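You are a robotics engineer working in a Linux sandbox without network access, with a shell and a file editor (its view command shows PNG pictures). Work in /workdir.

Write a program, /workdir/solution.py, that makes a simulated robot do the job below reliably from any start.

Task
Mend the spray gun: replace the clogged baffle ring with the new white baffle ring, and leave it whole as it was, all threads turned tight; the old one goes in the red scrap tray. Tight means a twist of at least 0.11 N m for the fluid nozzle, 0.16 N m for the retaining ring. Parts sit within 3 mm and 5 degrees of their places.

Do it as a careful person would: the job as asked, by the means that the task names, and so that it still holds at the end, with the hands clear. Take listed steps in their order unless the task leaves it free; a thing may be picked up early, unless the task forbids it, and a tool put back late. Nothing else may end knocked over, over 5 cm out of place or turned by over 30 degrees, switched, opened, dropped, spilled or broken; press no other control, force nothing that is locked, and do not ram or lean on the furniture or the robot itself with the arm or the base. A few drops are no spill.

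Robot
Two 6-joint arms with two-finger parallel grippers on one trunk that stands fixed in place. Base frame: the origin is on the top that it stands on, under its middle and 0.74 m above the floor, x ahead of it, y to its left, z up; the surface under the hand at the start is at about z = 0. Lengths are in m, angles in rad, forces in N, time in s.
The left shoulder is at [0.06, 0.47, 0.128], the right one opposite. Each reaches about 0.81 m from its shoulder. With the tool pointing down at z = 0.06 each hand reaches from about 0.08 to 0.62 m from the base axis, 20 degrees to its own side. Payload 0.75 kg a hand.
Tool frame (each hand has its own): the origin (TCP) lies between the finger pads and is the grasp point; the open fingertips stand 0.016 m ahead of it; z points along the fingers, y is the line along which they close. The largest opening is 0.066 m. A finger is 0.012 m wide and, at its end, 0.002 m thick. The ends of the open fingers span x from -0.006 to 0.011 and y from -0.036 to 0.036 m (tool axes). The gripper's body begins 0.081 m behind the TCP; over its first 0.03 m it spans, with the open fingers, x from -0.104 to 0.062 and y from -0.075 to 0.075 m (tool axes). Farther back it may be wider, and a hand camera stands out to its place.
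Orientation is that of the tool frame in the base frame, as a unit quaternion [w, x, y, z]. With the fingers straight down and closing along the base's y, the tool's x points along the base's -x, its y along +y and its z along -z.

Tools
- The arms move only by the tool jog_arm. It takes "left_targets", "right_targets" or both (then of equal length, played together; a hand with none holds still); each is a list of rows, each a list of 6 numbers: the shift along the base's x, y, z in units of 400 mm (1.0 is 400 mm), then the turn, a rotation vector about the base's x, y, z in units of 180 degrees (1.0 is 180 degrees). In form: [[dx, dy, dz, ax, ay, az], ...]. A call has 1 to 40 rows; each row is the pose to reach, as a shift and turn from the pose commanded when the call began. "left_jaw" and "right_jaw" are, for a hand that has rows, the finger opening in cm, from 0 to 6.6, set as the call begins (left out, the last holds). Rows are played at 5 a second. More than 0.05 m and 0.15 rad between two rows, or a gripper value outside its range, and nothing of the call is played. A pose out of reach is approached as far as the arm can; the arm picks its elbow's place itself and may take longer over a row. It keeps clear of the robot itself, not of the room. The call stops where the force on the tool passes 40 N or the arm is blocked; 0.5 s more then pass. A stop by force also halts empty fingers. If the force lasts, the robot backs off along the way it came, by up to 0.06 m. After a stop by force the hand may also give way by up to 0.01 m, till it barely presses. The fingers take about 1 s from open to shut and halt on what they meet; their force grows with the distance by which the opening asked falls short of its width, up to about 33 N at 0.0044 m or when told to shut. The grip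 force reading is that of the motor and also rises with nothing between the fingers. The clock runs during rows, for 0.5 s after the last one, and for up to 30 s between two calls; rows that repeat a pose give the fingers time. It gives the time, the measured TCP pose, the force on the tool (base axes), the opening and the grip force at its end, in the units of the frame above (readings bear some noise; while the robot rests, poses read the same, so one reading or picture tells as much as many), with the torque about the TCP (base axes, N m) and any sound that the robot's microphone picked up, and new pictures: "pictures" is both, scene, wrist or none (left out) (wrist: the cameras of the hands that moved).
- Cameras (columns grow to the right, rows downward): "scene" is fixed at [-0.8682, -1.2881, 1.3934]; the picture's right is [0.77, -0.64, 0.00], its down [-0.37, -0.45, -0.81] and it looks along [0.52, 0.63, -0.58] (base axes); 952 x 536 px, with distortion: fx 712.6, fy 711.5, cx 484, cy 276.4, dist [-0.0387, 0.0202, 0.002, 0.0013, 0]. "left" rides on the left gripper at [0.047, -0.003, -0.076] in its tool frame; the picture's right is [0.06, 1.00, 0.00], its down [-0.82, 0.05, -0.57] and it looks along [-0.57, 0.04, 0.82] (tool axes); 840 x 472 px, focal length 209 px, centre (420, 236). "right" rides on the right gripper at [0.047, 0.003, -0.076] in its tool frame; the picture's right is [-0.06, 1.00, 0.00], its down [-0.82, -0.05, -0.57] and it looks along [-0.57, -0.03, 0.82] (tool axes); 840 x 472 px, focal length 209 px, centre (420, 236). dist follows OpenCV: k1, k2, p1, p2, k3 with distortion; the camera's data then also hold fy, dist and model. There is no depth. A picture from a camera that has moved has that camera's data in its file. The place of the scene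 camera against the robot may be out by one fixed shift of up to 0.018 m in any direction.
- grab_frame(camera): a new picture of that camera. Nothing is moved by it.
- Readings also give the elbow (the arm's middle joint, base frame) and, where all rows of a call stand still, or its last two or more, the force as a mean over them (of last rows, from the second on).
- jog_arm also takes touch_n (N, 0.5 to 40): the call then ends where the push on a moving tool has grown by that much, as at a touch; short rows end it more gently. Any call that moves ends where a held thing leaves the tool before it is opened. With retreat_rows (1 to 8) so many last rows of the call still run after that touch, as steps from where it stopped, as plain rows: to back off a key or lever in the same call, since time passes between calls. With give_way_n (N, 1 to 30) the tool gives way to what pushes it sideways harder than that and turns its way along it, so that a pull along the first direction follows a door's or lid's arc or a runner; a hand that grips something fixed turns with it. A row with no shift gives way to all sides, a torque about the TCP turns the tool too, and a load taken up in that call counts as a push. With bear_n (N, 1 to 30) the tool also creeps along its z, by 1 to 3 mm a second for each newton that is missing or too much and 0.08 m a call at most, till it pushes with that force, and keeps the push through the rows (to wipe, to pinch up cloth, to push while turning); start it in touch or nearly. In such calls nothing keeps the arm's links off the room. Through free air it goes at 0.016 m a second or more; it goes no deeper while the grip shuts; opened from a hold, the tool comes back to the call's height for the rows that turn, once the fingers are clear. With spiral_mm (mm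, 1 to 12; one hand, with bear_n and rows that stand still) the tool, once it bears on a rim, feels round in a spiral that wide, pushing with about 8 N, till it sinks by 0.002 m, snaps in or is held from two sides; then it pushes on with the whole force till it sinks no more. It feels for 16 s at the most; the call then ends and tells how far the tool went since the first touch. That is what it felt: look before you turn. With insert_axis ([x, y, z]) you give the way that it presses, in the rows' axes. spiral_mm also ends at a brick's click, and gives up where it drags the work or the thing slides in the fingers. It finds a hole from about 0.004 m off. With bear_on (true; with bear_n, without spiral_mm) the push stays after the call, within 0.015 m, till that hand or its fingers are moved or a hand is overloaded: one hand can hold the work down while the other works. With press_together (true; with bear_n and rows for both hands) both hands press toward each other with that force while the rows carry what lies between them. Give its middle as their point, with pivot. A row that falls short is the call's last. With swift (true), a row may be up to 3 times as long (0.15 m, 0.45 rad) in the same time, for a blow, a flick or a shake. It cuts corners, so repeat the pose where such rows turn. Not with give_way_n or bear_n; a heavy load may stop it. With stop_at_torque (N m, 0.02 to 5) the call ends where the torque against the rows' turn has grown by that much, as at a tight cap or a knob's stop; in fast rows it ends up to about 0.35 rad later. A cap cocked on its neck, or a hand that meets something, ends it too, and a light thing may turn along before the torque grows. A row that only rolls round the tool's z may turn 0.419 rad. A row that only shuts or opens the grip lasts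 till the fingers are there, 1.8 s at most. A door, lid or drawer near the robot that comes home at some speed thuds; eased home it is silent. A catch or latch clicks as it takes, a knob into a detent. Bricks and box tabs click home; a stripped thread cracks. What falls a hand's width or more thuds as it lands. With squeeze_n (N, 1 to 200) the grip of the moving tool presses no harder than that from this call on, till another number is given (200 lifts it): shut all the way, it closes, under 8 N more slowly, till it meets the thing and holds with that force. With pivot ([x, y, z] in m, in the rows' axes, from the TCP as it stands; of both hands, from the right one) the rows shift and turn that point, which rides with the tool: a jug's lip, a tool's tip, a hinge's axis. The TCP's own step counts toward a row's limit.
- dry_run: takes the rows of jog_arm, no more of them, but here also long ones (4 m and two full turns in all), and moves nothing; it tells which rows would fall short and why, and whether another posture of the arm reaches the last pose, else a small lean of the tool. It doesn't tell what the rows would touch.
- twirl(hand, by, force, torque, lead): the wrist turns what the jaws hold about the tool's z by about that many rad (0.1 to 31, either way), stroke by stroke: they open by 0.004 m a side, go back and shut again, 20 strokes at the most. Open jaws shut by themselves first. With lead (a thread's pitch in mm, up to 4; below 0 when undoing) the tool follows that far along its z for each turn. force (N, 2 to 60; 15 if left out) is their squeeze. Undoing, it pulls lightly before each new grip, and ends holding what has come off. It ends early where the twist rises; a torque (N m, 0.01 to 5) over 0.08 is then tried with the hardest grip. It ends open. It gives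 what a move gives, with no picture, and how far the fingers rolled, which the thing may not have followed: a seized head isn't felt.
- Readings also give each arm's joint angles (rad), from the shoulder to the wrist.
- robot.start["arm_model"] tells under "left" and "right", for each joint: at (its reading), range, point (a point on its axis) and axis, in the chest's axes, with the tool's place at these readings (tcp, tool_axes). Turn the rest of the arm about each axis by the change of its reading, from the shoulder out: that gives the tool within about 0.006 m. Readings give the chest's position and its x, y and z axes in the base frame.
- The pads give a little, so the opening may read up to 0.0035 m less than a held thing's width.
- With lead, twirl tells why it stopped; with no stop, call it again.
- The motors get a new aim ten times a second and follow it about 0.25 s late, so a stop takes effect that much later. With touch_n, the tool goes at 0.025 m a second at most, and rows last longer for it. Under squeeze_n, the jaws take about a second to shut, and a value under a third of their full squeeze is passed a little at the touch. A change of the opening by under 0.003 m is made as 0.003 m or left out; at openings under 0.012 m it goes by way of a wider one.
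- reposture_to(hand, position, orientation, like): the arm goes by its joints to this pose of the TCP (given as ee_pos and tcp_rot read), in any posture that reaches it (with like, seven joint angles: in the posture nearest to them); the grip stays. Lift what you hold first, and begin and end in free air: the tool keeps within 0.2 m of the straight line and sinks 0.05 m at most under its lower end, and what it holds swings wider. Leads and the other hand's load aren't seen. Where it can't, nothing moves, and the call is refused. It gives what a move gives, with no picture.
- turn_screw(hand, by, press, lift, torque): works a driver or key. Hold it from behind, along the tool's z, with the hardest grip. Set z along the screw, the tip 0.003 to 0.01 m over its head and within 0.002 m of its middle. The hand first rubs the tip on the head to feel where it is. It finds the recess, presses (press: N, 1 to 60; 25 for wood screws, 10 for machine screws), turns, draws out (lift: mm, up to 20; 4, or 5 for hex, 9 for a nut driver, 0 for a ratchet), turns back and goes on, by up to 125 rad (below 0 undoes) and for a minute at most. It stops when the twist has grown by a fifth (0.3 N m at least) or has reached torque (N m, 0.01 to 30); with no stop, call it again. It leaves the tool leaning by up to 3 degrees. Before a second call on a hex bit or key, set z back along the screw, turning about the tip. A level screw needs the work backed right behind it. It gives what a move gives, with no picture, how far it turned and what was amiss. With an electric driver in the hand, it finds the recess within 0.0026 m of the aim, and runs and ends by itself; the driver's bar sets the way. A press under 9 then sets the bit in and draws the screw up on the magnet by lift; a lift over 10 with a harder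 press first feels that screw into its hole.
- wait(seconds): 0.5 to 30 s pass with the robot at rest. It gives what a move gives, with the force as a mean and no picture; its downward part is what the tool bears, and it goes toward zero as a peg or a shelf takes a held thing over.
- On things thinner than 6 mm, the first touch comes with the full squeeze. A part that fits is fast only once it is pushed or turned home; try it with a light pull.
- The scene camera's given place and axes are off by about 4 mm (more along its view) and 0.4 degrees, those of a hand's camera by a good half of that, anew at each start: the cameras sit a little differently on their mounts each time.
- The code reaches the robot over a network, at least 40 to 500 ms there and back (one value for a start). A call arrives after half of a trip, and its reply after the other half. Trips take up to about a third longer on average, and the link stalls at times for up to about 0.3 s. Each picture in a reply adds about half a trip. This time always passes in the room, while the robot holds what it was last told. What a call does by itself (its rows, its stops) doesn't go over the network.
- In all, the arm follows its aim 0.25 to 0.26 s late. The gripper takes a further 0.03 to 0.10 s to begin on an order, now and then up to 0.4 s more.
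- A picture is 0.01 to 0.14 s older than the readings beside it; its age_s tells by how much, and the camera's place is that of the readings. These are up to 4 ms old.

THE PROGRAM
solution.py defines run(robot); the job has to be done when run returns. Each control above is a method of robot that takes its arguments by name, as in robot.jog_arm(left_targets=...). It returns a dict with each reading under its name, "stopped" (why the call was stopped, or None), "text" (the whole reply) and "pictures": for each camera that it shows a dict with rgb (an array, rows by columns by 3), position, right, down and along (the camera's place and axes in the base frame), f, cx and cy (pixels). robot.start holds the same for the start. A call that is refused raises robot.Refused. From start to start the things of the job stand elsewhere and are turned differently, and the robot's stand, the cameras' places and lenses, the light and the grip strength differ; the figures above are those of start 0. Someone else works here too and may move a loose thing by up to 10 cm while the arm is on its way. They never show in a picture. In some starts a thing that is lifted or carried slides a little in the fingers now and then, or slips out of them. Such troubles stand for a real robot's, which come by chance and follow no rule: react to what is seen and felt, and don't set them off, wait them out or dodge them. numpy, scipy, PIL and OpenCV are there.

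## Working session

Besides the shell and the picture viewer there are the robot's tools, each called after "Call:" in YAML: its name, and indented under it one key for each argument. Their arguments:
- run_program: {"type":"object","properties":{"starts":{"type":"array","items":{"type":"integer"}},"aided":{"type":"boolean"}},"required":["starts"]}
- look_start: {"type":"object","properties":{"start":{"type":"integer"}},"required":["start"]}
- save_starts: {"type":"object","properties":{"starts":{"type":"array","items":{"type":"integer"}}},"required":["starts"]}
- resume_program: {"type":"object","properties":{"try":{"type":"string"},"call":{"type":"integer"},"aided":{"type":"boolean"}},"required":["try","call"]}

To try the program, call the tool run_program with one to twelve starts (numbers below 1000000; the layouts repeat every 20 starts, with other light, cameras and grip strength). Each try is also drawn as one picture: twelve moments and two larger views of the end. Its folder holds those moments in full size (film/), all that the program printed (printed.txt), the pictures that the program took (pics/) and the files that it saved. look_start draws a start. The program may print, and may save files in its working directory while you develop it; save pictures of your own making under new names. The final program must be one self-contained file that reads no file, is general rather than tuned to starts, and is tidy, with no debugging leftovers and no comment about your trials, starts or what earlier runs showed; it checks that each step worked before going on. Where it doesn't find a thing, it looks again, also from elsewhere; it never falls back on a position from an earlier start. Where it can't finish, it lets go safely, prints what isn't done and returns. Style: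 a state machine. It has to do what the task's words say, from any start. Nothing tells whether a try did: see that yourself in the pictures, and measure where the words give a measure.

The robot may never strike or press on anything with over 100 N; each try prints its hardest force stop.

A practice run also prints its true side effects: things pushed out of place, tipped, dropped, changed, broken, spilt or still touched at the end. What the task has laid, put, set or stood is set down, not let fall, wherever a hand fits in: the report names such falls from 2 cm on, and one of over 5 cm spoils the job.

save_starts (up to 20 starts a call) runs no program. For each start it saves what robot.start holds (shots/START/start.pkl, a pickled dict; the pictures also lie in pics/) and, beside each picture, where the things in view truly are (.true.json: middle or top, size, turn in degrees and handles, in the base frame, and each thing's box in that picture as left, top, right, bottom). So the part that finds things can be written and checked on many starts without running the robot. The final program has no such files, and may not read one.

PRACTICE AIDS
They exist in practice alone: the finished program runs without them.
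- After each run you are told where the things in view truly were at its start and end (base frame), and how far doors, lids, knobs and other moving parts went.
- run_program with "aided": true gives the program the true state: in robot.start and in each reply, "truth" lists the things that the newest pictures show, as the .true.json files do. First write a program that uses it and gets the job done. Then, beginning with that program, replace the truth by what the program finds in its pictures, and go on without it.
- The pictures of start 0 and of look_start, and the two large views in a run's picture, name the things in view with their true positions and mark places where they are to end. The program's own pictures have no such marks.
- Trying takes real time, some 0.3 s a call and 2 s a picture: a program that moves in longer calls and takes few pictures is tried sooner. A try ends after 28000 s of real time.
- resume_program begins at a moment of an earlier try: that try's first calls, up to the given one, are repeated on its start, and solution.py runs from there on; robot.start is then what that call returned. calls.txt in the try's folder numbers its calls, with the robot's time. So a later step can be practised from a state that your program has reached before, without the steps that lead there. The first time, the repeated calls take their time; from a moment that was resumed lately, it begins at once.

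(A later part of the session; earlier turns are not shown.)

```bash
cd /workdir; cat src/60_job.py
```

```text
# --------------------------------------------------------------------- job

class Job(Workshop):
    """The steps of the job. Each first sees whether it is still needed, so it can be begun again."""

    CARRY_N, TURN_N = 25, 200           # squeeze
    CRAMPED = 6                         # crowding at which the hand would touch something
    STROKE = 2.6                        # the wrist rolls this far to either side of its middle

    def survey(self):
        for hand in self.hands:
            hand.anchor(Pose(downward(0), hand.read.t))
            hand.jaws(0.066)
        for hand in self.hands:
            if not any(hand.calibrate() for _ in itertools.chain([None], self.lookouts(hand))) and not hand.mounts:
                raise Trouble(f'the {hand.side} camera does not show its fingers')
            self.find_leaflet(hand)
        self.find(self.right, GUN)
        self.find(self.right, BOARD)
        self.retire(self.left)
        self.find(self.left, TRAY)
        for part in (OLD_BAFFLE, NOZZLE, CAP, RING):
            self.note(part, GUN, self.on_gun(part.home))
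        self.visit(self.right, BOARD, lambda: Pose(downward(0), self.bodies[BOARD].pose.t + UP * 0.2))
        self.find_leaflet(self.right)
        board = self.bodies[BOARD]
        self.right.glide(Pose(downward(0), board.pose.t + UP * 0.12))
        self.look(self.right, reaches=COARSE)
        view = self.right.view()
        ends = view.project(self.right.camera.inv()(board.pose([PIN, PIN * [-1, -1, 1]])))
        wood = view.sample(cv2.blur(view.material('wood'), (9, 9)), ends[None])[0]
        board.pose = board.pose @ Pose.upright(0, 0, 0, np.pi * wood.argmin())
        self.note(NEW_BAFFLE, BOARD, board.pose @ Pose(t=PIN))
        self.review(self.right)

    # -- grasping and setting down

    def grip(self, hand, part, squeeze):
        try:
            hand.jaws(0, squeeze)
        except Trouble:                     # a part that swings square between the pads stops the call
            hand.jaws(0, squeeze)
        if not -2.8 * MM < hand.gap - part.width < 2 * MM:
            hand.jaws(part.width + 14 * MM)
            if self.places[part] is not GUN:
                self.places[part] = None
            raise Trouble(f'the fingers did not shut on the {part.name}')

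    def pick(self, hand, part, lean=None):
        """Take a part from where it is and lift it clear. `lean` is given where the part is to go onto the gun."""
        def grasp(lift, most=np.pi):
            return part.grasp(self.bodies[part].pose, heading, min(lean, most), skew).shifted(UP * lift)

        place, skew = self.places[part], None
        if place is hand:
            return
        if place is GUN:
            heading, lean = self.visit_gun(hand, part)
        else:
            cost, heading, lean, skew = self.approach(hand, part, lean)
            if cost == np.inf:
                self.places[part] = None
                raise Trouble(f'there is no way to take the {part.name}')
            self.visit(hand, GUN if place is PERCH else place, lambda: self.vantage(hand, grasp(0), place))
        hand.jaws(min(0.066, part.width + (24 if skew else 16) * MM))
        if hand.station is not GUN:
            self.lean_over(hand, lambda most: grasp(0.06, most), lean)
        self.watch(hand, part, COARSE)
        if place is BENCH and self.crowding(grasp(0), part) > self.CRAMPED + 1:
            raise Trouble(f'the {part.name} does not lie as it seemed to')
        for lift in (22 * MM, 10 * MM, 0):
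            hand.settle(grasp(lift), 2.5 if lift else 1.2)
            self.watch(hand, part)
        hand.settle(grasp(0))
        self.grip(hand, part, self.CARRY_N)
        hand.hold(part, self.bodies[part].pose)
        self.places[part] = hand
        self.lift(hand, part)
        self.check_grip(hand, part)
        self.leads.pop(part, None)

    def lift(self, hand, part):
        """Raise the held part in small steps till it is clear of what it stood on."""
        start = hand.pose
        way = part.clear - (start @ hand.held.pose).t[2] if hand.station is GUN else 8 * MM
        for lift in np.arange(4 * MM, way + 6 * MM, 6 * MM):
            hand.trim(start.shifted(UP * lift))
            if hand.pose.t[2] < start.t[2] + lift - 10 * MM:
                self.release(hand, part)
                raise Trouble(f'the {part.name} is stuck')

    def vantage(self, hand, tool, station):
        """The pose from which to come down to a tool pose. The board and the tray are best seen straight down."""
        if station is BENCH:
            return self.aloft(hand, tool)
        return tool.shifted(UP * 0.04) if station is PERCH else Pose(downward(tool.yaw), [*tool.t[:2], 0.2])

    def approach(self, hand, part, gun_lean):
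        """The cost, heading, lean and skew for taking a part that lies about: clear of its neighbours, and such
        that it can then be put onto the gun or stood upright."""
        pose, place = self.bodies[part].pose, self.places[part]

        def cost(*way):
            tool = part.grasp(pose, *way)
            inside, high = part.squared(tool.inv() @ pose), self.vantage(hand, tool, place)
            crowding = max(self.crowding(tool.shifted(share * (high.t - tool.t)), part) for share in np.arange(4) / 4)
            if place is BENCH and crowding > self.CRAMPED or hand.reach(high) is None:
                return np.inf
            total = crowding + self.ease(hand, tool) + 0.2 * abs(wrap(tool.yaw - 0.7)) + 30 * abs(way[2] or 0)
            if gun_lean is None:
                lacking = self.righting(part, inside, -np.pi, np.pi) - self.righting(part, inside)
                total += 8 * abs(lacking) + abs(way[1] + 0.2)
            elif part.period:
                total += self.placing(hand, part, inside)[0]
            return total

        leans = np.array([-37, -25, -12, 0, 15, 30, 45]) * DEG if gun_lean is None else [gun_lean]
        if pose.aslant:
            ways = itertools.product(pose.azimuth + np.array([0, np.pi]), leans, np.arange(-30, 31, 15) * DEG)
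        else:
            ways = itertools.product(HEADINGS, leans, [None])
        return min((cost(*way), *way) for way in ways)

    @staticmethod
    def righting(part, inside, least=-39 * DEG, most=45 * DEG):
        """The lean of the tool, within limits, at which a held part stands upright. Scrap may lie either way up."""
        lean = np.arctan2(-inside.R[0, 2], -inside.R[2, 2])
        return np.clip(wrap(lean, np.pi) if part is OLD_BAFFLE else lean, least, most)

    def placing(self, hand, part, inside):
        """The best of the turns that a held part may have on the gun, as (cost, turn)."""
        return min((self.strain_at_gun(hand, self.on_gun(part.clear + 0.015, yaw) @ inside.inv())
                    + 2 * bool(part.period and yaw), yaw) for yaw in np.arange(0, 2 * np.pi, part.period or 15 * DEG))

    def check_grip(self, hand, part):
        if abs(hand.gap - part.width) > 4 * MM:
            raise Trouble(f'the {part.name} is no longer between the fingers')
        self.bodies[part].pose = hand.pose @ hand.held.pose

    def release(self, hand, part):
        pose = hand.pose @ hand.held.pose
        hand.jaws(part.width + 14 * MM)
        hand.held = None
        if hand.station is GUN and part.rest < pose.t[2] < part.guided:
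            pose.t[2] = (pose.t[2] + part.rest) / 2
        station = hand.station
        pose = Pose.upright(*pose.t, pose.yaw) if station is GUN else part.settled(pose, station.floor)
        self.note(part, station, pose)

    def free_spot(self, part, station):
        """A place in a station's frame with room for a part, as near to its usual one as may be."""
        spots = grid([0, 0, 0, 0.085, 0.03, 0], [1, 1, 1, 0.017, 0.015, 1])[:, 3:] if station is BOARD else []
        usual = np.array([part.spot, 0, 0])

        def cost(spot):
            room = self.clearance(part, self.bodies[station].pose(spot))
            return np.linalg.norm(spot - usual) + 20 * max(0, 10 * MM - room)

        return min([usual, *spots], key=cost) + UP * station.floor

    def bare_spots(self, part):
        """The places of the bench between the arms where a part would lie by itself."""
        spots = grid([0, 0, 0, 0.14, 0.175, 0], slack(1, 1, 35, 1))[:, 3:] + [0.25, 0, 0]
        return [spot for spot in spots if self.clearance(part, spot) > 0.03
                and all(self.support(spot + out)[1] == 0 for out in circle(8) * (part.radius + 0.025))]

    def set_down(self, hand, part, station):
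        """Lower the held part onto the floor of a station, as nearly upright as the hand can lean.
        On the bench, it is put where the other hand can take it."""
        def over(lift, spot, heading, most=np.pi):
            R = downward(heading, min(self.righting(part, hand.held.pose), most)) @ hand.held.pose.R
            return part.resting(R, self.bodies[station].pose(spot) + UP * lift) @ hand.held.pose.inv()

        def cost(way):
            tool = over(0, *way)
            total = self.crowding(tool, part) + self.ease(hand, tool)
            total += self.ease(hand, self.vantage(hand, tool, station))
            if station is TRAY:
                return total + abs(np.cos(tool.yaw - self.bodies[TRAY].pose.yaw))
            if station is BENCH:
                return total + np.linalg.norm(tool.t - self.other(hand).shoulder) / 0.02
            return total + 0.2 * abs(wrap(tool.yaw - 0.7))

        spots = self.bare_spots(part) if station is BENCH else [self.free_spot(part, station)]
        spot, _ = way = min(itertools.product(spots, HEADINGS), key=cost)
        self.visit(hand, station, lambda: self.vantage(hand, over(0, *way), station))
        self.check_grip(hand, part)
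        hand.glide(over(0.06, *way, 10 * DEG))
        self.look(hand, reaches=COARSE)
        self.review(hand)
        if self.clearance(part, self.bodies[station].pose(spot)) < 3 * MM:
            raise Trouble(f'the place for the {part.name} is taken')
        lean, askew = self.righting(part, hand.held.pose), hand.held.solids is not part.solids
        if lean > 12 * DEG:
            self.lean_over(hand, lambda most: over(0.04, *way, most), lean)
            self.look(hand, reaches=COARSE)
        hand.settle(over(0.015, *way), 3)
        self.look(hand)
        for lift in (8 * MM, 3 * MM):
            hand.trim(over(lift, *way))
        self.look(hand, reaches=FINE)
        hand.trim(over(-1.5 * MM, *way), learn=0)
        for _ in range(4 * askew):
            before = hand.pose
            hand.trim(before.shifted(UP * -3 * MM), learn=0)
            if hand.pose.t[2] > before.t[2] - MM:
                break
        self.check_grip(hand, part)
        self.release(hand, part)
        hand.glide(hand.pose.shifted(UP * 0.04))
        if askew or station is BENCH:       # how it has come to lie is to be seen afresh
            self.places[part] = None
        else:
            self.watch(hand, part, COARSE)

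    def within_reach(self, hand, part):
        """Whether a hand can take a part about as well as the other one."""
        if self.places[part] in (GUN, *self.hands):
            return self.places[part] is not self.other(hand)
        cost = self.approach(hand, part, None)[0]
        return cost < 8 or cost < self.approach(self.other(hand), part, None)[0] + 8

    def put_away(self, part, station):
        """Bring a part into the tray, or to stand upright on the board, from wherever it is."""
        hand = self.left if station is TRAY else self.right
        for _ in range(7):
            if self.places[part] is None:
                self.seek(hand, part)
            if self.places[part] is station and (station is TRAY or not part.posture(self.bodies[part].pose)):
                return
            if self.within_reach(hand, part):
                self.pick(hand, part)
                self.set_down(hand, part, station)
            else:
                self.pick(self.other(hand), part)
                self.set_down(self.other(hand), part, BENCH)
        raise Trouble(f'the {part.name} does not stay upright')

    def fit(self, part):
        """Put a part onto the gun's head."""
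        hand = self.right
        if self.places[part] is None:
            self.seek(hand, part)
        if self.places[part] is GUN and self.bodies[part].pose.t[2] < part.rest + 3 * MM:
            return
        self.put_away(part, BOARD)
        self.pick(hand, part, self.stance(hand, part)[1])
        yaw = self.placing(hand, part, hand.held.pose)[1]

        def over(z):
            return self.on_gun(z, yaw) @ hand.held.pose.inv()

        def beside(z):
            """From here the held part does not hide the head."""
            tool = over(z)
            return tool.shifted(rot(UP * tool.yaw) @ [max(0, 0.015 + 0.06 * tool.R[2, 0]), 0, 0])

        def height():
            return (hand.pose @ hand.held.pose).t[2]

        self.visit(hand, GUN, lambda: beside(part.clear + 0.02))
        self.check_grip(hand, part)
        self.look(hand, reaches=COARSE)
        for _ in range(3):
            hand.settle(beside(part.clear + 8 * MM), 3)
            self.look(hand)
            hand.settle(over(part.clear + 8 * MM), 4)
            for _ in range(4):
                self.look(hand, reaches=FINE)
                if hand.miss(over(part.clear)) < 1.6:
                    break
                hand.settle(over(part.clear))
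            self.check_grip(hand, part)
            if hand.slid:
                raise Trouble(f'the {part.name} has slid in the fingers')
            catches = 0
            while height() > part.rest + MM and catches < (4 if height() > part.guided else 1):
                before = height()
                hand.trim(over(max(before - 4 * MM, part.rest - 2 * MM)))
                self.look(hand, reaches=FINE)
                if height() > max(before - 1.5 * MM, part.rest + 1.5 * MM):
                    hand.stir(over(height() - 2 * MM), (1 + 0.5 * catches) * MM)
                    self.look(hand, reaches=FINE)
                catches = catches + 1 if height() > before - 1.5 * MM else 0
            if height() < part.guided:
                self.release(hand, part)
                self.watch(hand, part)
                if self.bodies[part].pose.t[2] > part.rest + 3 * MM:
                    raise Trouble(f'the {part.name} does not settle on the gun')
                return
            for z in np.arange(height() + 4 * MM, part.clear + 0.014, 6 * MM):
                hand.trim(over(z))
        if part is RING:                # a cap that sits askew keeps it off
            self.put_away(RING, BOARD)
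            self.put_away(CAP, BOARD)
        raise Trouble(f'the {part.name} does not go onto the gun')

    # -- threads

    def turner(self, part):
        """Bring the hand that can stand straight over the gun to a threaded part."""
        pose = Pose(downward(0), self.on_gun(0.185).t)
        hand = min(self.hands, key=lambda hand: self.ease(hand, pose) + 0.3 * (hand is self.left))
        if hand.station is not GUN:
            self.visit_gun(hand, part)
        hand.jaws(part.width + 14 * MM)
        self.watch(hand, part, COARSE)
        return hand

    def take_hold(self, hand, part, tips, wrist):
        """Shut the fingers on a part on the gun, with their tips at a height, the wrist at an angle
        and the wrist's axis on the gun's."""
        def centred(lift=0.0):
            return Pose(downward(hand.pose.yaw), self.on_gun(tips + 16 * MM + lift).t)

        if hand.pose.t[2] > centred(0.015).t[2]:
            hand.glide(centred(0.012))
            self.watch(hand, part)
        hand.roll(wrist - hand.joints[5])
        self.watch(hand, part)
        for _ in range(3):
            hand.settle(centred())
            self.watch(hand, part, FINE)
            if hand.miss(centred()) < 1.8:
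                break
        if hand.miss(centred()) > 4:
            raise Trouble(f'the {hand.side} hand does not get around the {part.name}')
        self.grip(hand, part, self.TURN_N)

    def take_thread(self, hand, part, wrist):
        self.take_hold(hand, part, self.bodies[part].pose.t[2] + part.tip, wrist)

    def unscrew(self, part):
        """Turn a part till it has risen off its thread, and a little more."""
        if self.places[part] is not GUN:
            return
        hand = self.turner(part)
        for _ in range(9):
            before = self.bodies[part].pose.t[2]
            self.take_thread(hand, part, self.STROKE)
            hand.roll(-2 * self.STROKE)
            hand.jaws(part.width + 14 * MM)
            self.watch(hand, part)
            if part.rest - 2 * MM < self.bodies[part].pose.t[2] < before + 0.45 * MM:
                return
        raise Trouble(f'the {part.name} does not come loose')

    def tighten(self, part):
        """Screw a part down in short steps till the twist is well over what counts as tight."""
        hand, efforts = self.turner(part), []
        for _ in range(9):
            self.take_thread(hand, part, -self.STROKE)
            hand.roll(0.05, press=2 * MM)
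            twists = [0.0]
            while (hand.joints[5] < self.STROKE and min(twists[-2:]) < 1.55 * part.tight
                   and twists[-1] < 2.3 * part.tight):
                hand.roll(0.04 if twists[-1] > 0.045 else 0.13)
                efforts.append(hand.effort())
                twists.append(efforts[-1] - min(np.median(efforts), 0.06))
            hand.roll(-0.02)
            hand.jaws(part.width + 14 * MM)
            self.watch(hand, part)
            if np.sort(twists)[-3:].mean() > 1.3 * part.tight:
                if self.bodies[part].pose.t[2] > part.home + 2.5 * MM:
                    raise Trouble(f'the {part.name} binds before it is home')
                return
        raise Trouble(f'the {part.name} does not get tight')

    def askew(self, part):
        return wrap(self.bodies[part].pose.yaw - self.bodies[GUN].pose.yaw, part.period)

    def align(self, part):
        """Turn a part that lies loose on the gun till it stands as the head had it."""
        hand = next((hand for hand in self.hands if hand.station is GUN), None) or self.turner(part)
        for _ in range(5):
            self.watch(hand, part)
            if abs(self.askew(part)) < 2 * DEG:
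                return
            tips = part.home + part.tip
            if self.places[RING] is GUN:
                tips = self.bodies[RING].pose.t[2] + RING.height + 4 * MM
            hand = self.turner(RING if self.places[RING] is GUN else part)
            self.take_hold(hand, part, tips, np.clip(hand.joints[5], -2.4, 2.4))
            hand.roll(self.askew(part))
            hand.jaws(RING.width + 14 * MM)
        raise Trouble(f'the {part.name} does not stay straight')

    def loosen(self, part):
        hand = self.turner(part)
        self.take_thread(hand, part, self.STROKE)
        hand.roll(-np.pi)
        hand.jaws(part.width + 14 * MM)

    def check_cap(self):
        self.watch(self.turner(RING), CAP)
        if abs(self.askew(CAP)) > 4 * DEG:
            raise Trouble(f'the {CAP.name} has turned along with the ring')

    def check_tray(self):
        if self.places[OLD_BAFFLE] is TRAY:
            R = downward(self.approach(self.left, OLD_BAFFLE, None)[1])
            self.visit(self.left, TRAY, lambda: Pose(R, self.middle(OLD_BAFFLE) + UP * 0.2))
            self.left.glide(Pose(R, self.middle(OLD_BAFFLE) + UP * 0.08))
            self.review(self.left)
        self.put_away(OLD_BAFFLE, TRAY)

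    def finish(self):
        for hand in self.hands:
            self.retire(hand)

    # -- trouble

    def recover(self):
        """Get the hands free, and note what they no longer hold."""
        for hand in self.hands:
            hand.play([hand.aim])
            for part in self.parts_at(hand):
                pose = hand.pose @ hand.held.pose
                if abs(hand.gap - part.width) > 4 * MM:
                    hand.held = None
                    self.note(part, None, pose)
                elif hand.station is GUN and pose.t[2] < part.guided:
                    self.release(hand, part)
                else:
                    self.lift(hand, part)
            if not hand.held:
                hand.jaws(min(0.066, hand.gap + 14 * MM))
            self.rise(hand)
            if hand.adrift:
                hand.anchor(hand.read)
            hand.switch(None)
            hand.corrections.clear()
        for part in self.parts_at(PERCH):
            self.places[part] = None

    def attempt(self, step, *arguments):
        """Carry out a step and tell if it worked. If not, say why and get ready for the next."""
        for action, given in [(step, arguments)] + [(Job.recover, ())] * 3:
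            try:
                action(self, *given)
                return action is step
            except Exception as trouble:
                print(f'Setback: {trouble}')
        return False

    def lower(self, hand, part, station):
        """Without looking, feel the held part down onto a station and let go."""
        spot = self.bodies[station].pose(self.free_spot(part, station))
        hand.glide(Pose(downward(0), spot + UP * 0.2))
        hand.switch(station)
        tool = part.resting(downward(0) @ hand.held.pose.R, spot) @ hand.held.pose.inv()
        for lift in (0.03, 0.01, 0):
            hand.settle(tool.shifted(UP * lift))
        self.release(hand, part)

    def give_up(self):
        """Set down what the hands hold, and take them away."""
        for hand, step in itertools.product(self.hands, (Job.set_down, Job.lower)):
            for part in self.parts_at(hand):
                self.attempt(step, hand, part, TRAY if hand is self.left else BOARD)
        self.attempt(Job.finish)


# name: (step, its arguments, the next state, the state to go back to after trouble)
STATES = {
    'find the things': (Job.survey, (), 'unscrew the ring', 'find the things'),
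    'unscrew the ring': (Job.unscrew, (RING,), 'take off the ring', 'unscrew the ring'),
    'take off the ring': (Job.put_away, (RING, BOARD), 'take off the cap', 'unscrew the ring'),
    'take off the cap': (Job.put_away, (CAP, BOARD), 'unscrew the nozzle', 'take off the cap'),
    'unscrew the nozzle': (Job.unscrew, (NOZZLE,), 'take off the nozzle', 'unscrew the nozzle'),
    'take off the nozzle': (Job.put_away, (NOZZLE, BOARD), 'scrap the old baffle', 'unscrew the nozzle'),
    'scrap the old baffle': (Job.put_away, (OLD_BAFFLE, TRAY), 'fit the new baffle', 'scrap the old baffle'),
    'fit the new baffle': (Job.fit, (NEW_BAFFLE,), 'align the new baffle', 'fit the new baffle'),
    'align the new baffle': (Job.align, (NEW_BAFFLE,), 'fit the nozzle', 'fit the new baffle'),
    'fit the nozzle': (Job.fit, (NOZZLE,), 'tighten the nozzle', 'fit the nozzle'),
    'tighten the nozzle': (Job.tighten, (NOZZLE,), 'fit the cap', 'fit the nozzle'),
    'fit the cap': (Job.fit, (CAP,), 'fit the ring', 'fit the cap'),
    'fit the ring': (Job.fit, (RING,), 'align the cap', 'fit the cap'),
    'align the cap': (Job.align, (CAP,), 'tighten the ring', 'fit the ring'),
    'tighten the ring': (Job.tighten, (RING,), 'check the cap', 'fit the ring'),
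    'check the cap': (Job.check_cap, (), 'check the tray', 'loosen the ring'),
    'loosen the ring': (Job.loosen, (RING,), 'align the cap', 'loosen the ring'),
    'check the tray': (Job.check_tray, (), 'clear the hands', 'check the tray'),
    'clear the hands': (Job.finish, (), None, 'clear the hands'),
}
PATIENCE = 8        # setbacks in one state


def work(job, state):
    setbacks = collections.Counter()
    while state:
        step, arguments, following, fallback = STATES[state]
        if job.attempt(step, *arguments):
            state = following
        elif setbacks[state] < PATIENCE:
            setbacks[state] += 1
            state = fallback
        else:
            job.give_up()
            undone = [state]
            while STATES[undone[-1]][2]:
                undone.append(STATES[undone[-1]][2])
            print('Not done:', ', '.join(undone))
            return
    print('The spray gun is mended.')


def run(robot):
    work(Job(robot), 'find the things')
```

```bash
cd /workdir; cat src/10_geometry.py src/30_models.py
```

```text
"""Mend the spray gun: take its head apart, change the baffle ring and put the head together again.

Each hand finds the things by laying models of them on its own camera's pictures, and corrects its pose
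by the same fit. The job is the state machine STATES, at the end of the file.
"""

import collections
import itertools

import cv2
import numpy as np
from scipy.spatial import ConvexHull
from scipy.spatial.transform import Rotation

MM = 0.001
DEG = np.pi / 180
UP = np.array([0.0, 0.0, 1.0])
HEADINGS = np.arange(0, 360, 15) * DEG


# ---------------------------------------------------------------- geometry

def rot(vector):
    return Rotation.from_rotvec(vector).as_matrix()


def rotvec(matrix):
    return Rotation.from_matrix(matrix).as_rotvec()


def unit(vector):
    return vector / (np.linalg.norm(vector, axis=-1, keepdims=True) + 1e-12)


def ramp(x, low, high):
    return np.clip((x - low) / (high - low), 0, 1)


def wrap(angle, period=2 * np.pi):
    return (angle + period / 2) % period - period / 2


def circle(count):
    angles = np.arange(count) * 2 * np.pi / count
    return np.c_[np.cos(angles), np.sin(angles), np.zeros(count)]


def downward(heading, lean=0.0):
    """Tool orientation with the fingers down, swung forward by `lean`, turned about the vertical."""
    return rot(UP * heading) @ rot([0, -lean, 0]) @ np.diag([-1.0, 1.0, -1.0])


class Pose:
    """A rigid transform; calling it maps points."""

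    def __init__(self, R=None, t=(0, 0, 0)):
        self.R = np.eye(3) if R is None else np.array(R, float)
        self.t = np.array(t, float)

    @staticmethod
    def upright(x, y, z=0.0, yaw=0.0):
        return Pose(rot(UP * yaw), [x, y, z])

    def __matmul__(self, other):
        return Pose(self.R @ other.R, self.R @ other.t + self.t)

    def __call__(self, points):
        return np.asarray(points) @ self.R.T + self.t

    def inv(self):
        return Pose(self.R.T, -self.R.T @ self.t)

    def shifted(self, shift):
        return Pose(self.R, self.t + shift)

    def nudged(self, twist):
        """Turned about its own origin by twist[:3], shifted by twist[3:]."""
        return Pose(rot(twist[:3]) @ self.R, self.t + twist[3:])

    def twist_from(self, other):
        return np.r_[rotvec(self.R @ other.R.T), self.t - other.t]

    @property
    def yaw(self):
        return np.arctan2(-self.R[0, 1], self.R[1, 1])

    @property
    def azimuth(self):
        """The way in which its z axis leans."""
        return np.arctan2(self.R[1, 2], self.R[0, 2])

    @property
    def tilt(self):
        return np.arccos(np.clip(self.R[2, 2], -1, 1))

    @property
    def aslant(self):
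        return np.sin(self.tilt) > 0.3


# ------------------------------------------------------------------ solids
# A solid gives points on its outline as seen from an eye (with their tangents and a point
# inside), and tells which other points it hides. Sizes are given in millimetres.

class Box:
    """A box with rounded edges."""

    def __init__(self, x, y, z, colour=None, radius=0.0, spacing=6.0):
        self.low, self.high = np.sort([x, y, z], axis=1).T * MM
        self.colour, self.radius = colour, radius * MM
        self.middle = (self.low + self.high) / 2
        self.hull = np.array(list(itertools.product(*zip(self.low, self.high))))
        half = (self.high - self.low) / 2 - self.radius
        points, tangents, across = [], [], []
        for axis in range(3):
            count = int(2 * half[axis] / (spacing * MM))
            first, second = np.eye(3)[(axis + 1) % 3], np.eye(3)[(axis + 2) % 3]
            for a, b in [(1, 1), (1, -1), (-1, 1), (-1, -1)]:
                for along in (np.arange(count) + 0.5) / max(count, 1) * 2 - 1:
                    points.append(self.middle + half * (np.eye(3)[axis] * along + a * first + b * second))
                    tangents.append(np.eye(3)[axis])
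                    across.append([a * first, b * second])
        self.points, self.tangents, self.across = map(np.array, (points, tangents, across))

    def outline(self, eye):
        view = np.einsum('nij,nj->ni', self.across, eye - self.points)
        sine = np.minimum(self.radius / (np.linalg.norm(view, axis=1, keepdims=True) + 1e-9), 1)
        view = unit(view)
        side = np.sign(view[:, :1] - view[:, 1:]) * view[:, ::-1] * [-1, 1]
        normal = sine * view + np.sqrt(1 - sine ** 2) * side
        seen = normal.min(axis=1) >= 0
        points = self.points + self.radius * np.einsum('ni,nij->nj', normal, self.across)
        return points[seen], self.tangents[seen], np.tile(self.middle, (seen.sum(), 1))

    def hides(self, eye, points):
        ray = points - eye + 1e-9
        grow = 0.8 * MM - 0.3 * self.radius
        a, b = (self.low - grow - eye) / ray, (self.high + grow - eye) / ray
        return blocks(ray, np.minimum(a, b).max(axis=1), np.maximum(a, b).min(axis=1))


class Basin(Box):
    """A box that is open at the top."""

    def hides(self, eye, points):
        return np.zeros(len(points), bool)


class Drum:
    """A cylinder about the z axis. `rims` names what of it gives a dependable edge: the far or near
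    half of its top rim, the rim of a bore, the near half of its bottom rim, its sides."""

    def __init__(self, radius, z, colour=None, rims='far near', count=48):
        self.radius, (self.bottom, self.top) = radius * MM, np.array(z) * MM
        self.colour, self.rims = colour, rims.split()
        self.out = circle(count)
        self.hull = np.vstack([self.out * self.radius + UP * z for z in (self.bottom, self.top)])

    def outline(self, eye):
        facing = self.out @ eye > self.radius
        parts = []
        for name, z, seen, inside in [('far', self.top, ~facing, 0), ('near', self.top, facing, 0),
                                      ('bore', self.top, facing | ~facing, 2), ('bottom', self.bottom, facing, 0)]:
            if name in self.rims:
                rim = self.out[seen] * self.radius
                parts.append((rim + UP * z, np.cross(UP, self.out[seen]), rim * inside + UP * z))
        distance = np.hypot(eye[0], eye[1])
        if 'sides' in self.rims and distance > 1.3 * self.radius:
            heights = np.arange(self.bottom + 2 * MM, self.top - MM, 3 * MM)[:, None] * UP
            for sign in (-1, 1):
                angle = np.arctan2(eye[1], eye[0]) + sign * np.arccos(self.radius / distance)
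                foot = self.radius * np.array([np.cos(angle), np.sin(angle), 0])
                parts.append((foot + heights, np.tile(UP, (len(heights), 1)), heights))
        return tuple(np.vstack(column) for column in zip(*parts))

    def hides(self, eye, points):
        ray = points - eye + 1e-9
        grow = 0.6 * MM
        a, b = (ray[:, :2] ** 2).sum(axis=1), ray[:, :2] @ eye[:2]
        square = b * b - a * (eye[:2] @ eye[:2] - (self.radius + grow) ** 2)
        root = np.sqrt(np.maximum(square, 0))
        low, high = (self.bottom - grow - eye[2]) / ray[:, 2], (self.top + grow - eye[2]) / ray[:, 2]
        return (square > 0) & blocks(ray, np.maximum((-b - root) / a, np.minimum(low, high)),
                                     np.minimum((-b + root) / a, np.maximum(low, high)))


class Holes:
    """Eight dark holes in a circle on a level face."""

    colour = 'hole'

    def __init__(self, pitch, radius, z):
        self.middles = np.repeat(circle(8) * pitch + UP * z, 8, axis=0) * MM
        self.hull = self.middles + np.tile(circle(8), (8, 1)) * radius * MM

    def outline(self, eye):
        return self.hull, np.cross(UP, unit(self.hull - self.middles)), self.middles

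    def hides(self, eye, points):
        return np.zeros(len(points), bool)


class Convex:
    """The convex hull of some corners."""

    def __init__(self, corners):
        self.hull = np.array(corners) * MM
        self.middle = self.hull.mean(axis=0)
        self.planes = np.unique(ConvexHull(self.hull).equations.round(9), axis=0)

    def hides(self, eye, points):
        ray = points - eye
        slope = ray @ self.planes[:, :3].T + 1e-12
        crossing = (0.6 * MM - self.planes @ np.r_[eye, 1]) / slope
        return blocks(ray, np.where(slope < 0, crossing, -9).max(axis=1), np.where(slope > 0, crossing, 9).min(axis=1))


class Turned:
    """A body of revolution that gives its outer outline from any side. It is made of convex pieces,
    each a list of (radius, z)."""

    def __init__(self, colour, *pieces):
        self.colour = colour
        self.pieces = [Convex(np.vstack([circle(24) * radius + UP * z for radius, z in piece])) for piece in pieces]
        self.hull = np.vstack([piece.hull for piece in self.pieces])

    def outline(self, eye):
        parts = []
        for piece in self.pieces:
            rays, (along, *across) = piece.hull - eye, np.linalg.svd([piece.middle - eye])[2]
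            flat = rays @ np.transpose(across) / (rays @ along)[:, None] * np.linalg.norm(piece.middle - eye)
            order = cv2.convexHull(np.float32(flat / MM), returnPoints=False)[:, 0]
            order = np.r_[order, order[0]]
            lengths = np.r_[0, np.cumsum(np.linalg.norm(np.diff(flat[order], axis=0), axis=1))]
            place = np.interp(np.arange(0, lengths[-1], 1.8 * MM), lengths, np.arange(len(order)))
            first, second = piece.hull[order[place.astype(int)]], piece.hull[order[place.astype(int) + 1]]
            points = first + (place % 1)[:, None] * (second - first)
            free = ~np.any([other.hides(eye, 2 * points - eye) & (other is not piece) for other in self.pieces], axis=0)
            parts.append((points[free], unit(second - first)[free], np.tile(piece.middle, (free.sum(), 1))))
        return tuple(np.vstack(column) for column in zip(*parts))

    def hides(self, eye, points):
        return np.any([piece.hides(eye, points) for piece in self.pieces], axis=0)


class Wedge(Convex):
    """A block that tapers in x from its foot to its top; all its edges in sight count."""

    colour = 'metal'

    def __init__(self, foot, top, y, z):
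        super().__init__([[a, b, height] for height, x in zip(z, (foot, top)) for a in x for b in y])
        corners = self.hull
        on = abs(np.c_[corners, np.ones(8)] @ self.planes.T) < 1e-7
        points, tangents, faces = [], [], []
        for a, b in itertools.combinations(range(8), 2):
            edge = corners[b] - corners[a]
            if (on[a] & on[b]).sum() == 2 and np.linalg.norm(edge) > 4 * MM:
                for share in (0.2, 0.4, 0.6, 0.8):
                    points.append(corners[a] + share * edge)
                    tangents.append(unit(edge))
                    faces.append(on[a] & on[b])
        self.points, self.tangents, self.faces = map(np.array, (points, tangents, faces))

    def outline(self, eye):
        seen = (self.faces & (self.planes @ np.r_[eye, 1] > 0)).any(axis=1)
        return self.points[seen], self.tangents[seen], np.tile(self.middle, (seen.sum(), 1))


class Finger:
    """The three straight edges of a fingertip as the hand camera sees them, in the tool frame."""

    CORNERS = np.array([[14.9, 17.0, -20], [8.05, 0.4, 16.2], [-1.8, 0.0, 15.3], [-14.8, 3.6, -19.7]]) * MM
    colour = 'dark'

    def __init__(self, side, gap):
        self.corners = (self.CORNERS + [0, gap / 2, 0]) * [1, side, 1]

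    def outline(self, eye):
        points, tangents = [], []
        for i, shares in enumerate([np.linspace(.1, .93, 14), np.linspace(.25, .75, 4), np.linspace(.07, .95, 14)]):
            edge = self.corners[i + 1] - self.corners[i]
            points.append(self.corners[i] + shares[:, None] * edge)
            tangents.append(np.tile(unit(edge), (len(shares), 1)))
        points = np.vstack(points)
        return points, np.vstack(tangents), np.tile(self.corners.mean(axis=0), (len(points), 1))

    def hides(self, eye, points):
        return np.zeros(len(points), bool)


class Blind:
    """A solid that only hides others."""

    colour = None

    def __init__(self, solid):
        self.hides = solid.hides


def blocks(ray, enter, leave):
    return (enter < leave) & (leave > 0) & (enter < 1 - 2.5 * MM / np.linalg.norm(ray, axis=1))


class Body:
    """Solids at a pose. `slack` is how far a fit may expect it to be from its prior: turn (3), shift (3)."""

    def __init__(self, solids, pose, slack=(0,) * 6):
        self.solids, self.pose, self.slack = solids, pose, np.array(slack, float)
        self.prior = None
        self.support = self.edges = 0.0

    def seen(self, share, least):
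        """Whether the last fit found enough of its outline."""
        return self.support > max(share * self.edges, least)

    def shadow(self):
        return Body([Blind(solid) for solid in self.solids], self.pose)


def slack(tilt=0.0, yaw=0.0, xy=0.0, z=0.0):
    return np.array([tilt * DEG, tilt * DEG, yaw * DEG, xy * MM, xy * MM, z * MM])


def grid(reach, step):
    """All twists within a reach, a step apart."""
    axes = [np.arange(-round(r / s), round(r / s) + 1) * s if r else [0.0] for r, s in zip(reach, step)]
    return np.stack(np.meshgrid(*axes), axis=-1).reshape(-1, 6)


# ------------------------------------------------------------------ things
# The gun's frame stands on the bench under the spray axis, with x away from the grip.
# A part's frame is at the middle of its underside.

class Station:
    """A thing on the bench that a hand takes its bearings from. It is looked for around patches
    of a colour that lie at `mark` in its frame, and looks the same after a turn by `period`.
    A `crown` is what it bears at first, and tells its ends apart."""

    def __init__(self, name, solids=(), colour=None, mark=(0, 0, 0), period=0, floor=0, crown=()):
        self.name, self.solids, self.colour, self.period, self.crown = name, solids, colour, period, crown
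        self.mark, self.floor = np.array(mark) * MM, floor * MM


class Part:
    """A part of the gun's head. `postures` gives its solids for each tilt (in degrees) at which it can lie.
    In millimetres: its width between the pads; how far the fingertips stay above its underside; the heights
    of that underside on the gun where it is home, where it rests before it is screwed on, and where it clears
    all; and its place along the board. `contrast` is how well it stands out on the bench."""

    def __init__(self, name, postures, width, tip, home, rest, clear, spot=0, tight=0.0, period=0, contrast=1.0):
        self.name, self.tight, self.period, self.contrast = name, tight, period * DEG, contrast
        self.postures = {tilt * DEG: solids for tilt, solids in postures.items()}
        self.solids, self.shape, *_ = postures.values()
        self.figure = postures[max(tilt for tilt in postures if tilt < 180)]      # its full outline from any side
        self.width, self.tip, self.home, self.rest, self.clear, self.spot = (
            np.array([width, tip, home, rest, clear, spot]) * MM)
        self.guided = self.rest + 0.2 * (self.clear - self.rest)       # below this it can only slide home
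        self.radius = self.solids[0].radius
        self.hull = np.vstack([solid.hull for solid in self.solids])
        self.height = self.hull[:, 2].max()
        self.middle = UP * min(self.height / 2, self.tip + 5 * MM)

    def posture(self, pose):
        return min(self.postures, key=lambda tilt: abs(tilt - pose.tilt))

    def on_side(self, pose):
        return 0 < self.posture(pose) < np.pi

    def body(self, pose):
        return Body(self.postures[self.posture(pose)], pose)

    def turns(self):
        """The orientations in which it is looked for on the bench."""
        return [rot(UP * yaw) @ rot([tilt, 0, 0]) for tilt in self.postures
                for yaw in (np.arange(0, 360, 30) * DEG if 0 < tilt < np.pi else [0.0])]

    def resting(self, R, point):
        """Its pose, turned by R, with its middle over a point and its lowest edge at that point's height."""
        return Pose(R, point - np.r_[(R @ self.middle)[:2], (self.hull @ R[2]).min()])

    def settled(self, pose, z):
        """How it comes to lie on a level at z when it is let go at a pose."""
        R = rot(unit(np.cross(UP, pose.R[:, 2])) * (self.posture(pose) - pose.tilt)) @ pose.R
        return self.resting(R, np.r_[pose(self.middle)[:2], z])

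    @staticmethod
    def squared(inside):
        """Its pose in the tool frame, once the pads have drawn it square."""
        return inside.nudged(np.r_[np.cross(inside.R[:, 2], unit(inside.R[:, 2] * [1, 0, 1])), 0, -inside.t[1], 0])

    def grasp(self, pose, heading, lean, skew=None):
        """The tool's pose for taking it. Given a skew, the heading keeps that angle to the way in which it lies."""
        if pose.aslant:
            heading += 0 if skew is None else wrap(pose.azimuth + skew - heading, np.pi)
            point, deeper = pose(self.middle), np.clip(self.radius - 10 * MM, 0, 6 * MM) * self.on_side(pose)
        else:
            above = self.tip + 5 * MM * (np.cos(lean) + abs(np.sin(lean)))
            point, deeper = pose(UP * (self.height - above if self.posture(pose) else above)), 0.0
        return Pose(downward(heading, lean), point) @ Pose(t=UP * deeper - PAD)


PAD = np.array([3, 0, 11]) * MM                                 # the middle of the pads, in the tool frame
GUN = Station('spray gun', [
    Box((-128.3, 40.1), (-50, 50), (0, 9.5), 'vice', 3),
    Box((-114.2, -51.1), (15.4, 38.4), (8, 82.7), 'vice', 3.1),
    Box((-114.2, -51.1), (-15.4, -38.4), (8, 82.7), 'vice', 3.1),
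    Box((-114, -49), (-15, 15), (60, 85)), Box((-150, 0), (-11, 11), (60, 90)), Box((-90, 0), (-8, 8), (100, 112)),
    Box((0, 40), (-10, 10), (40, 125)), Box((-112, -52), (-66, -58), (45, 55)), Drum(14, (12, 130))],
    'vice', (-55, 0, 30), 2 * np.pi, 9.5, crown=[Drum(23.4, (136.3, 160.3), 'ring', 'far')])
BOARD = Station('parts board', [Box((-110, 110), (-60, 60), (0, 8), 'wood', spacing=8)], 'wood', (0, 0, 8), np.pi, 8)
TRAY = Station('scrap tray', [Basin((-65, 65), (-50, 50), (0, 28), 'red', 3)], 'red', (0, 0, 20), np.pi, 4)
BENCH = Station('bench')
PERCH = Station('top of the gun')                               # where a part that has fallen may hang askew
POST = [Drum(18.2, (132, 144.6)), Drum(4.5, (145, 162)), Drum(4.04, (160, 165.1), 'metal', count=16)]
NECK = [Drum(18.2, (132, 144.6), 'metal')] + POST[1:]          # its rim is dependable only where it is bare
PIN = np.array([-75, 20, 14.5]) * MM                            # where the spare baffle sits on the board
PIN_RADIUS = 7.5 * MM

RING = Part('retaining ring',
            {0: [Drum(23.4, (0, 24), 'ring'), Drum(14.17, (23, 24), 'ring', 'bore')],
             90: [Turned('ring', [(23.4, 0), (23.4, 24)])],
             180: [Drum(23.4, (24, 0), 'ring'), Drum(19, (1, 0), 'metal', 'bore')]},
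            45.2, 5, 136.3, 141.3, 194, 82, tight=0.16)
CAP = Part('air cap',
           {0: [Drum(16.2, (0, 2.5), 'brass', 'bottom'), Drum(13.65, (2, 27.1), 'brass', 'far'),
                Drum(3.3, (26, 27.1), 'metal', 'bore', 16), Wedge((7.3, 13.1), (10.5, 12.9), (-3.8, 3.8), (27.1, 37.8)),
                Wedge((-7.3, -13.1), (-10.5, -12.9), (-3.8, 3.8), (27.1, 37.8))],
            **dict.fromkeys((96, 133), [Turned('brass', [(16.2, 0), (16.2, 2.5)], [(13.65, 2), (13.65, 27.1)])])},
           27, 11, 152.8, 152.8, 184, 33, period=180)
NOZZLE = Part('fluid nozzle',
              {0: [Drum(9.8, (0, 13.2), 'metal', 'far near bottom', 32), Drum(6, (13, 18)),
                   Drum(1.97, (20, 27.8), 'metal', count=16)],
               90: [Turned('metal', [(9.3, 0), (9.3, 13.2), (1.8, 22.5)], [(1.8, 22), (1.8, 27.8)])],
               119: [Turned('metal', [(9.2, 0), (9.2, 13.2)], [(6, 13), (1.8, 22.5), (1.8, 27.8)]),
                     Drum(4.8, (1, 0), 'metal', 'bore', 20)]},
              18.5, 3, 152.8, 157.3, 168, -20, tight=0.11, contrast=0.62)
OLD_BAFFLE, NEW_BAFFLE = (
    Part(name,
         {0: [Drum(16.5, (0, 8.4), 'metal', 'far'), Drum(5.04, (7, 8.4), 'metal', 'bore', 20), Holes(11.5, 1.7, 8.4)],
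          90: [Turned('metal', [(16.5, 0), (16.5, 8.4)])],
          180: [Drum(16.5, (8.4, 0), 'metal', 'far'), Drum(5.04, (1, 0), 'metal', 'bore', 20)]},
         32, 2.3, 145, 145, 168, period=45)
    for name in ('clogged baffle ring', 'white baffle ring'))

MOUNTS = {'right': Pose(rot([-0.4683, -0.4975, 1.5752]), [0.047, 0.003, -0.076]),
          'left': Pose(rot([-0.4903, -0.4607, 1.4596]), [0.047, -0.003, -0.076])}
```

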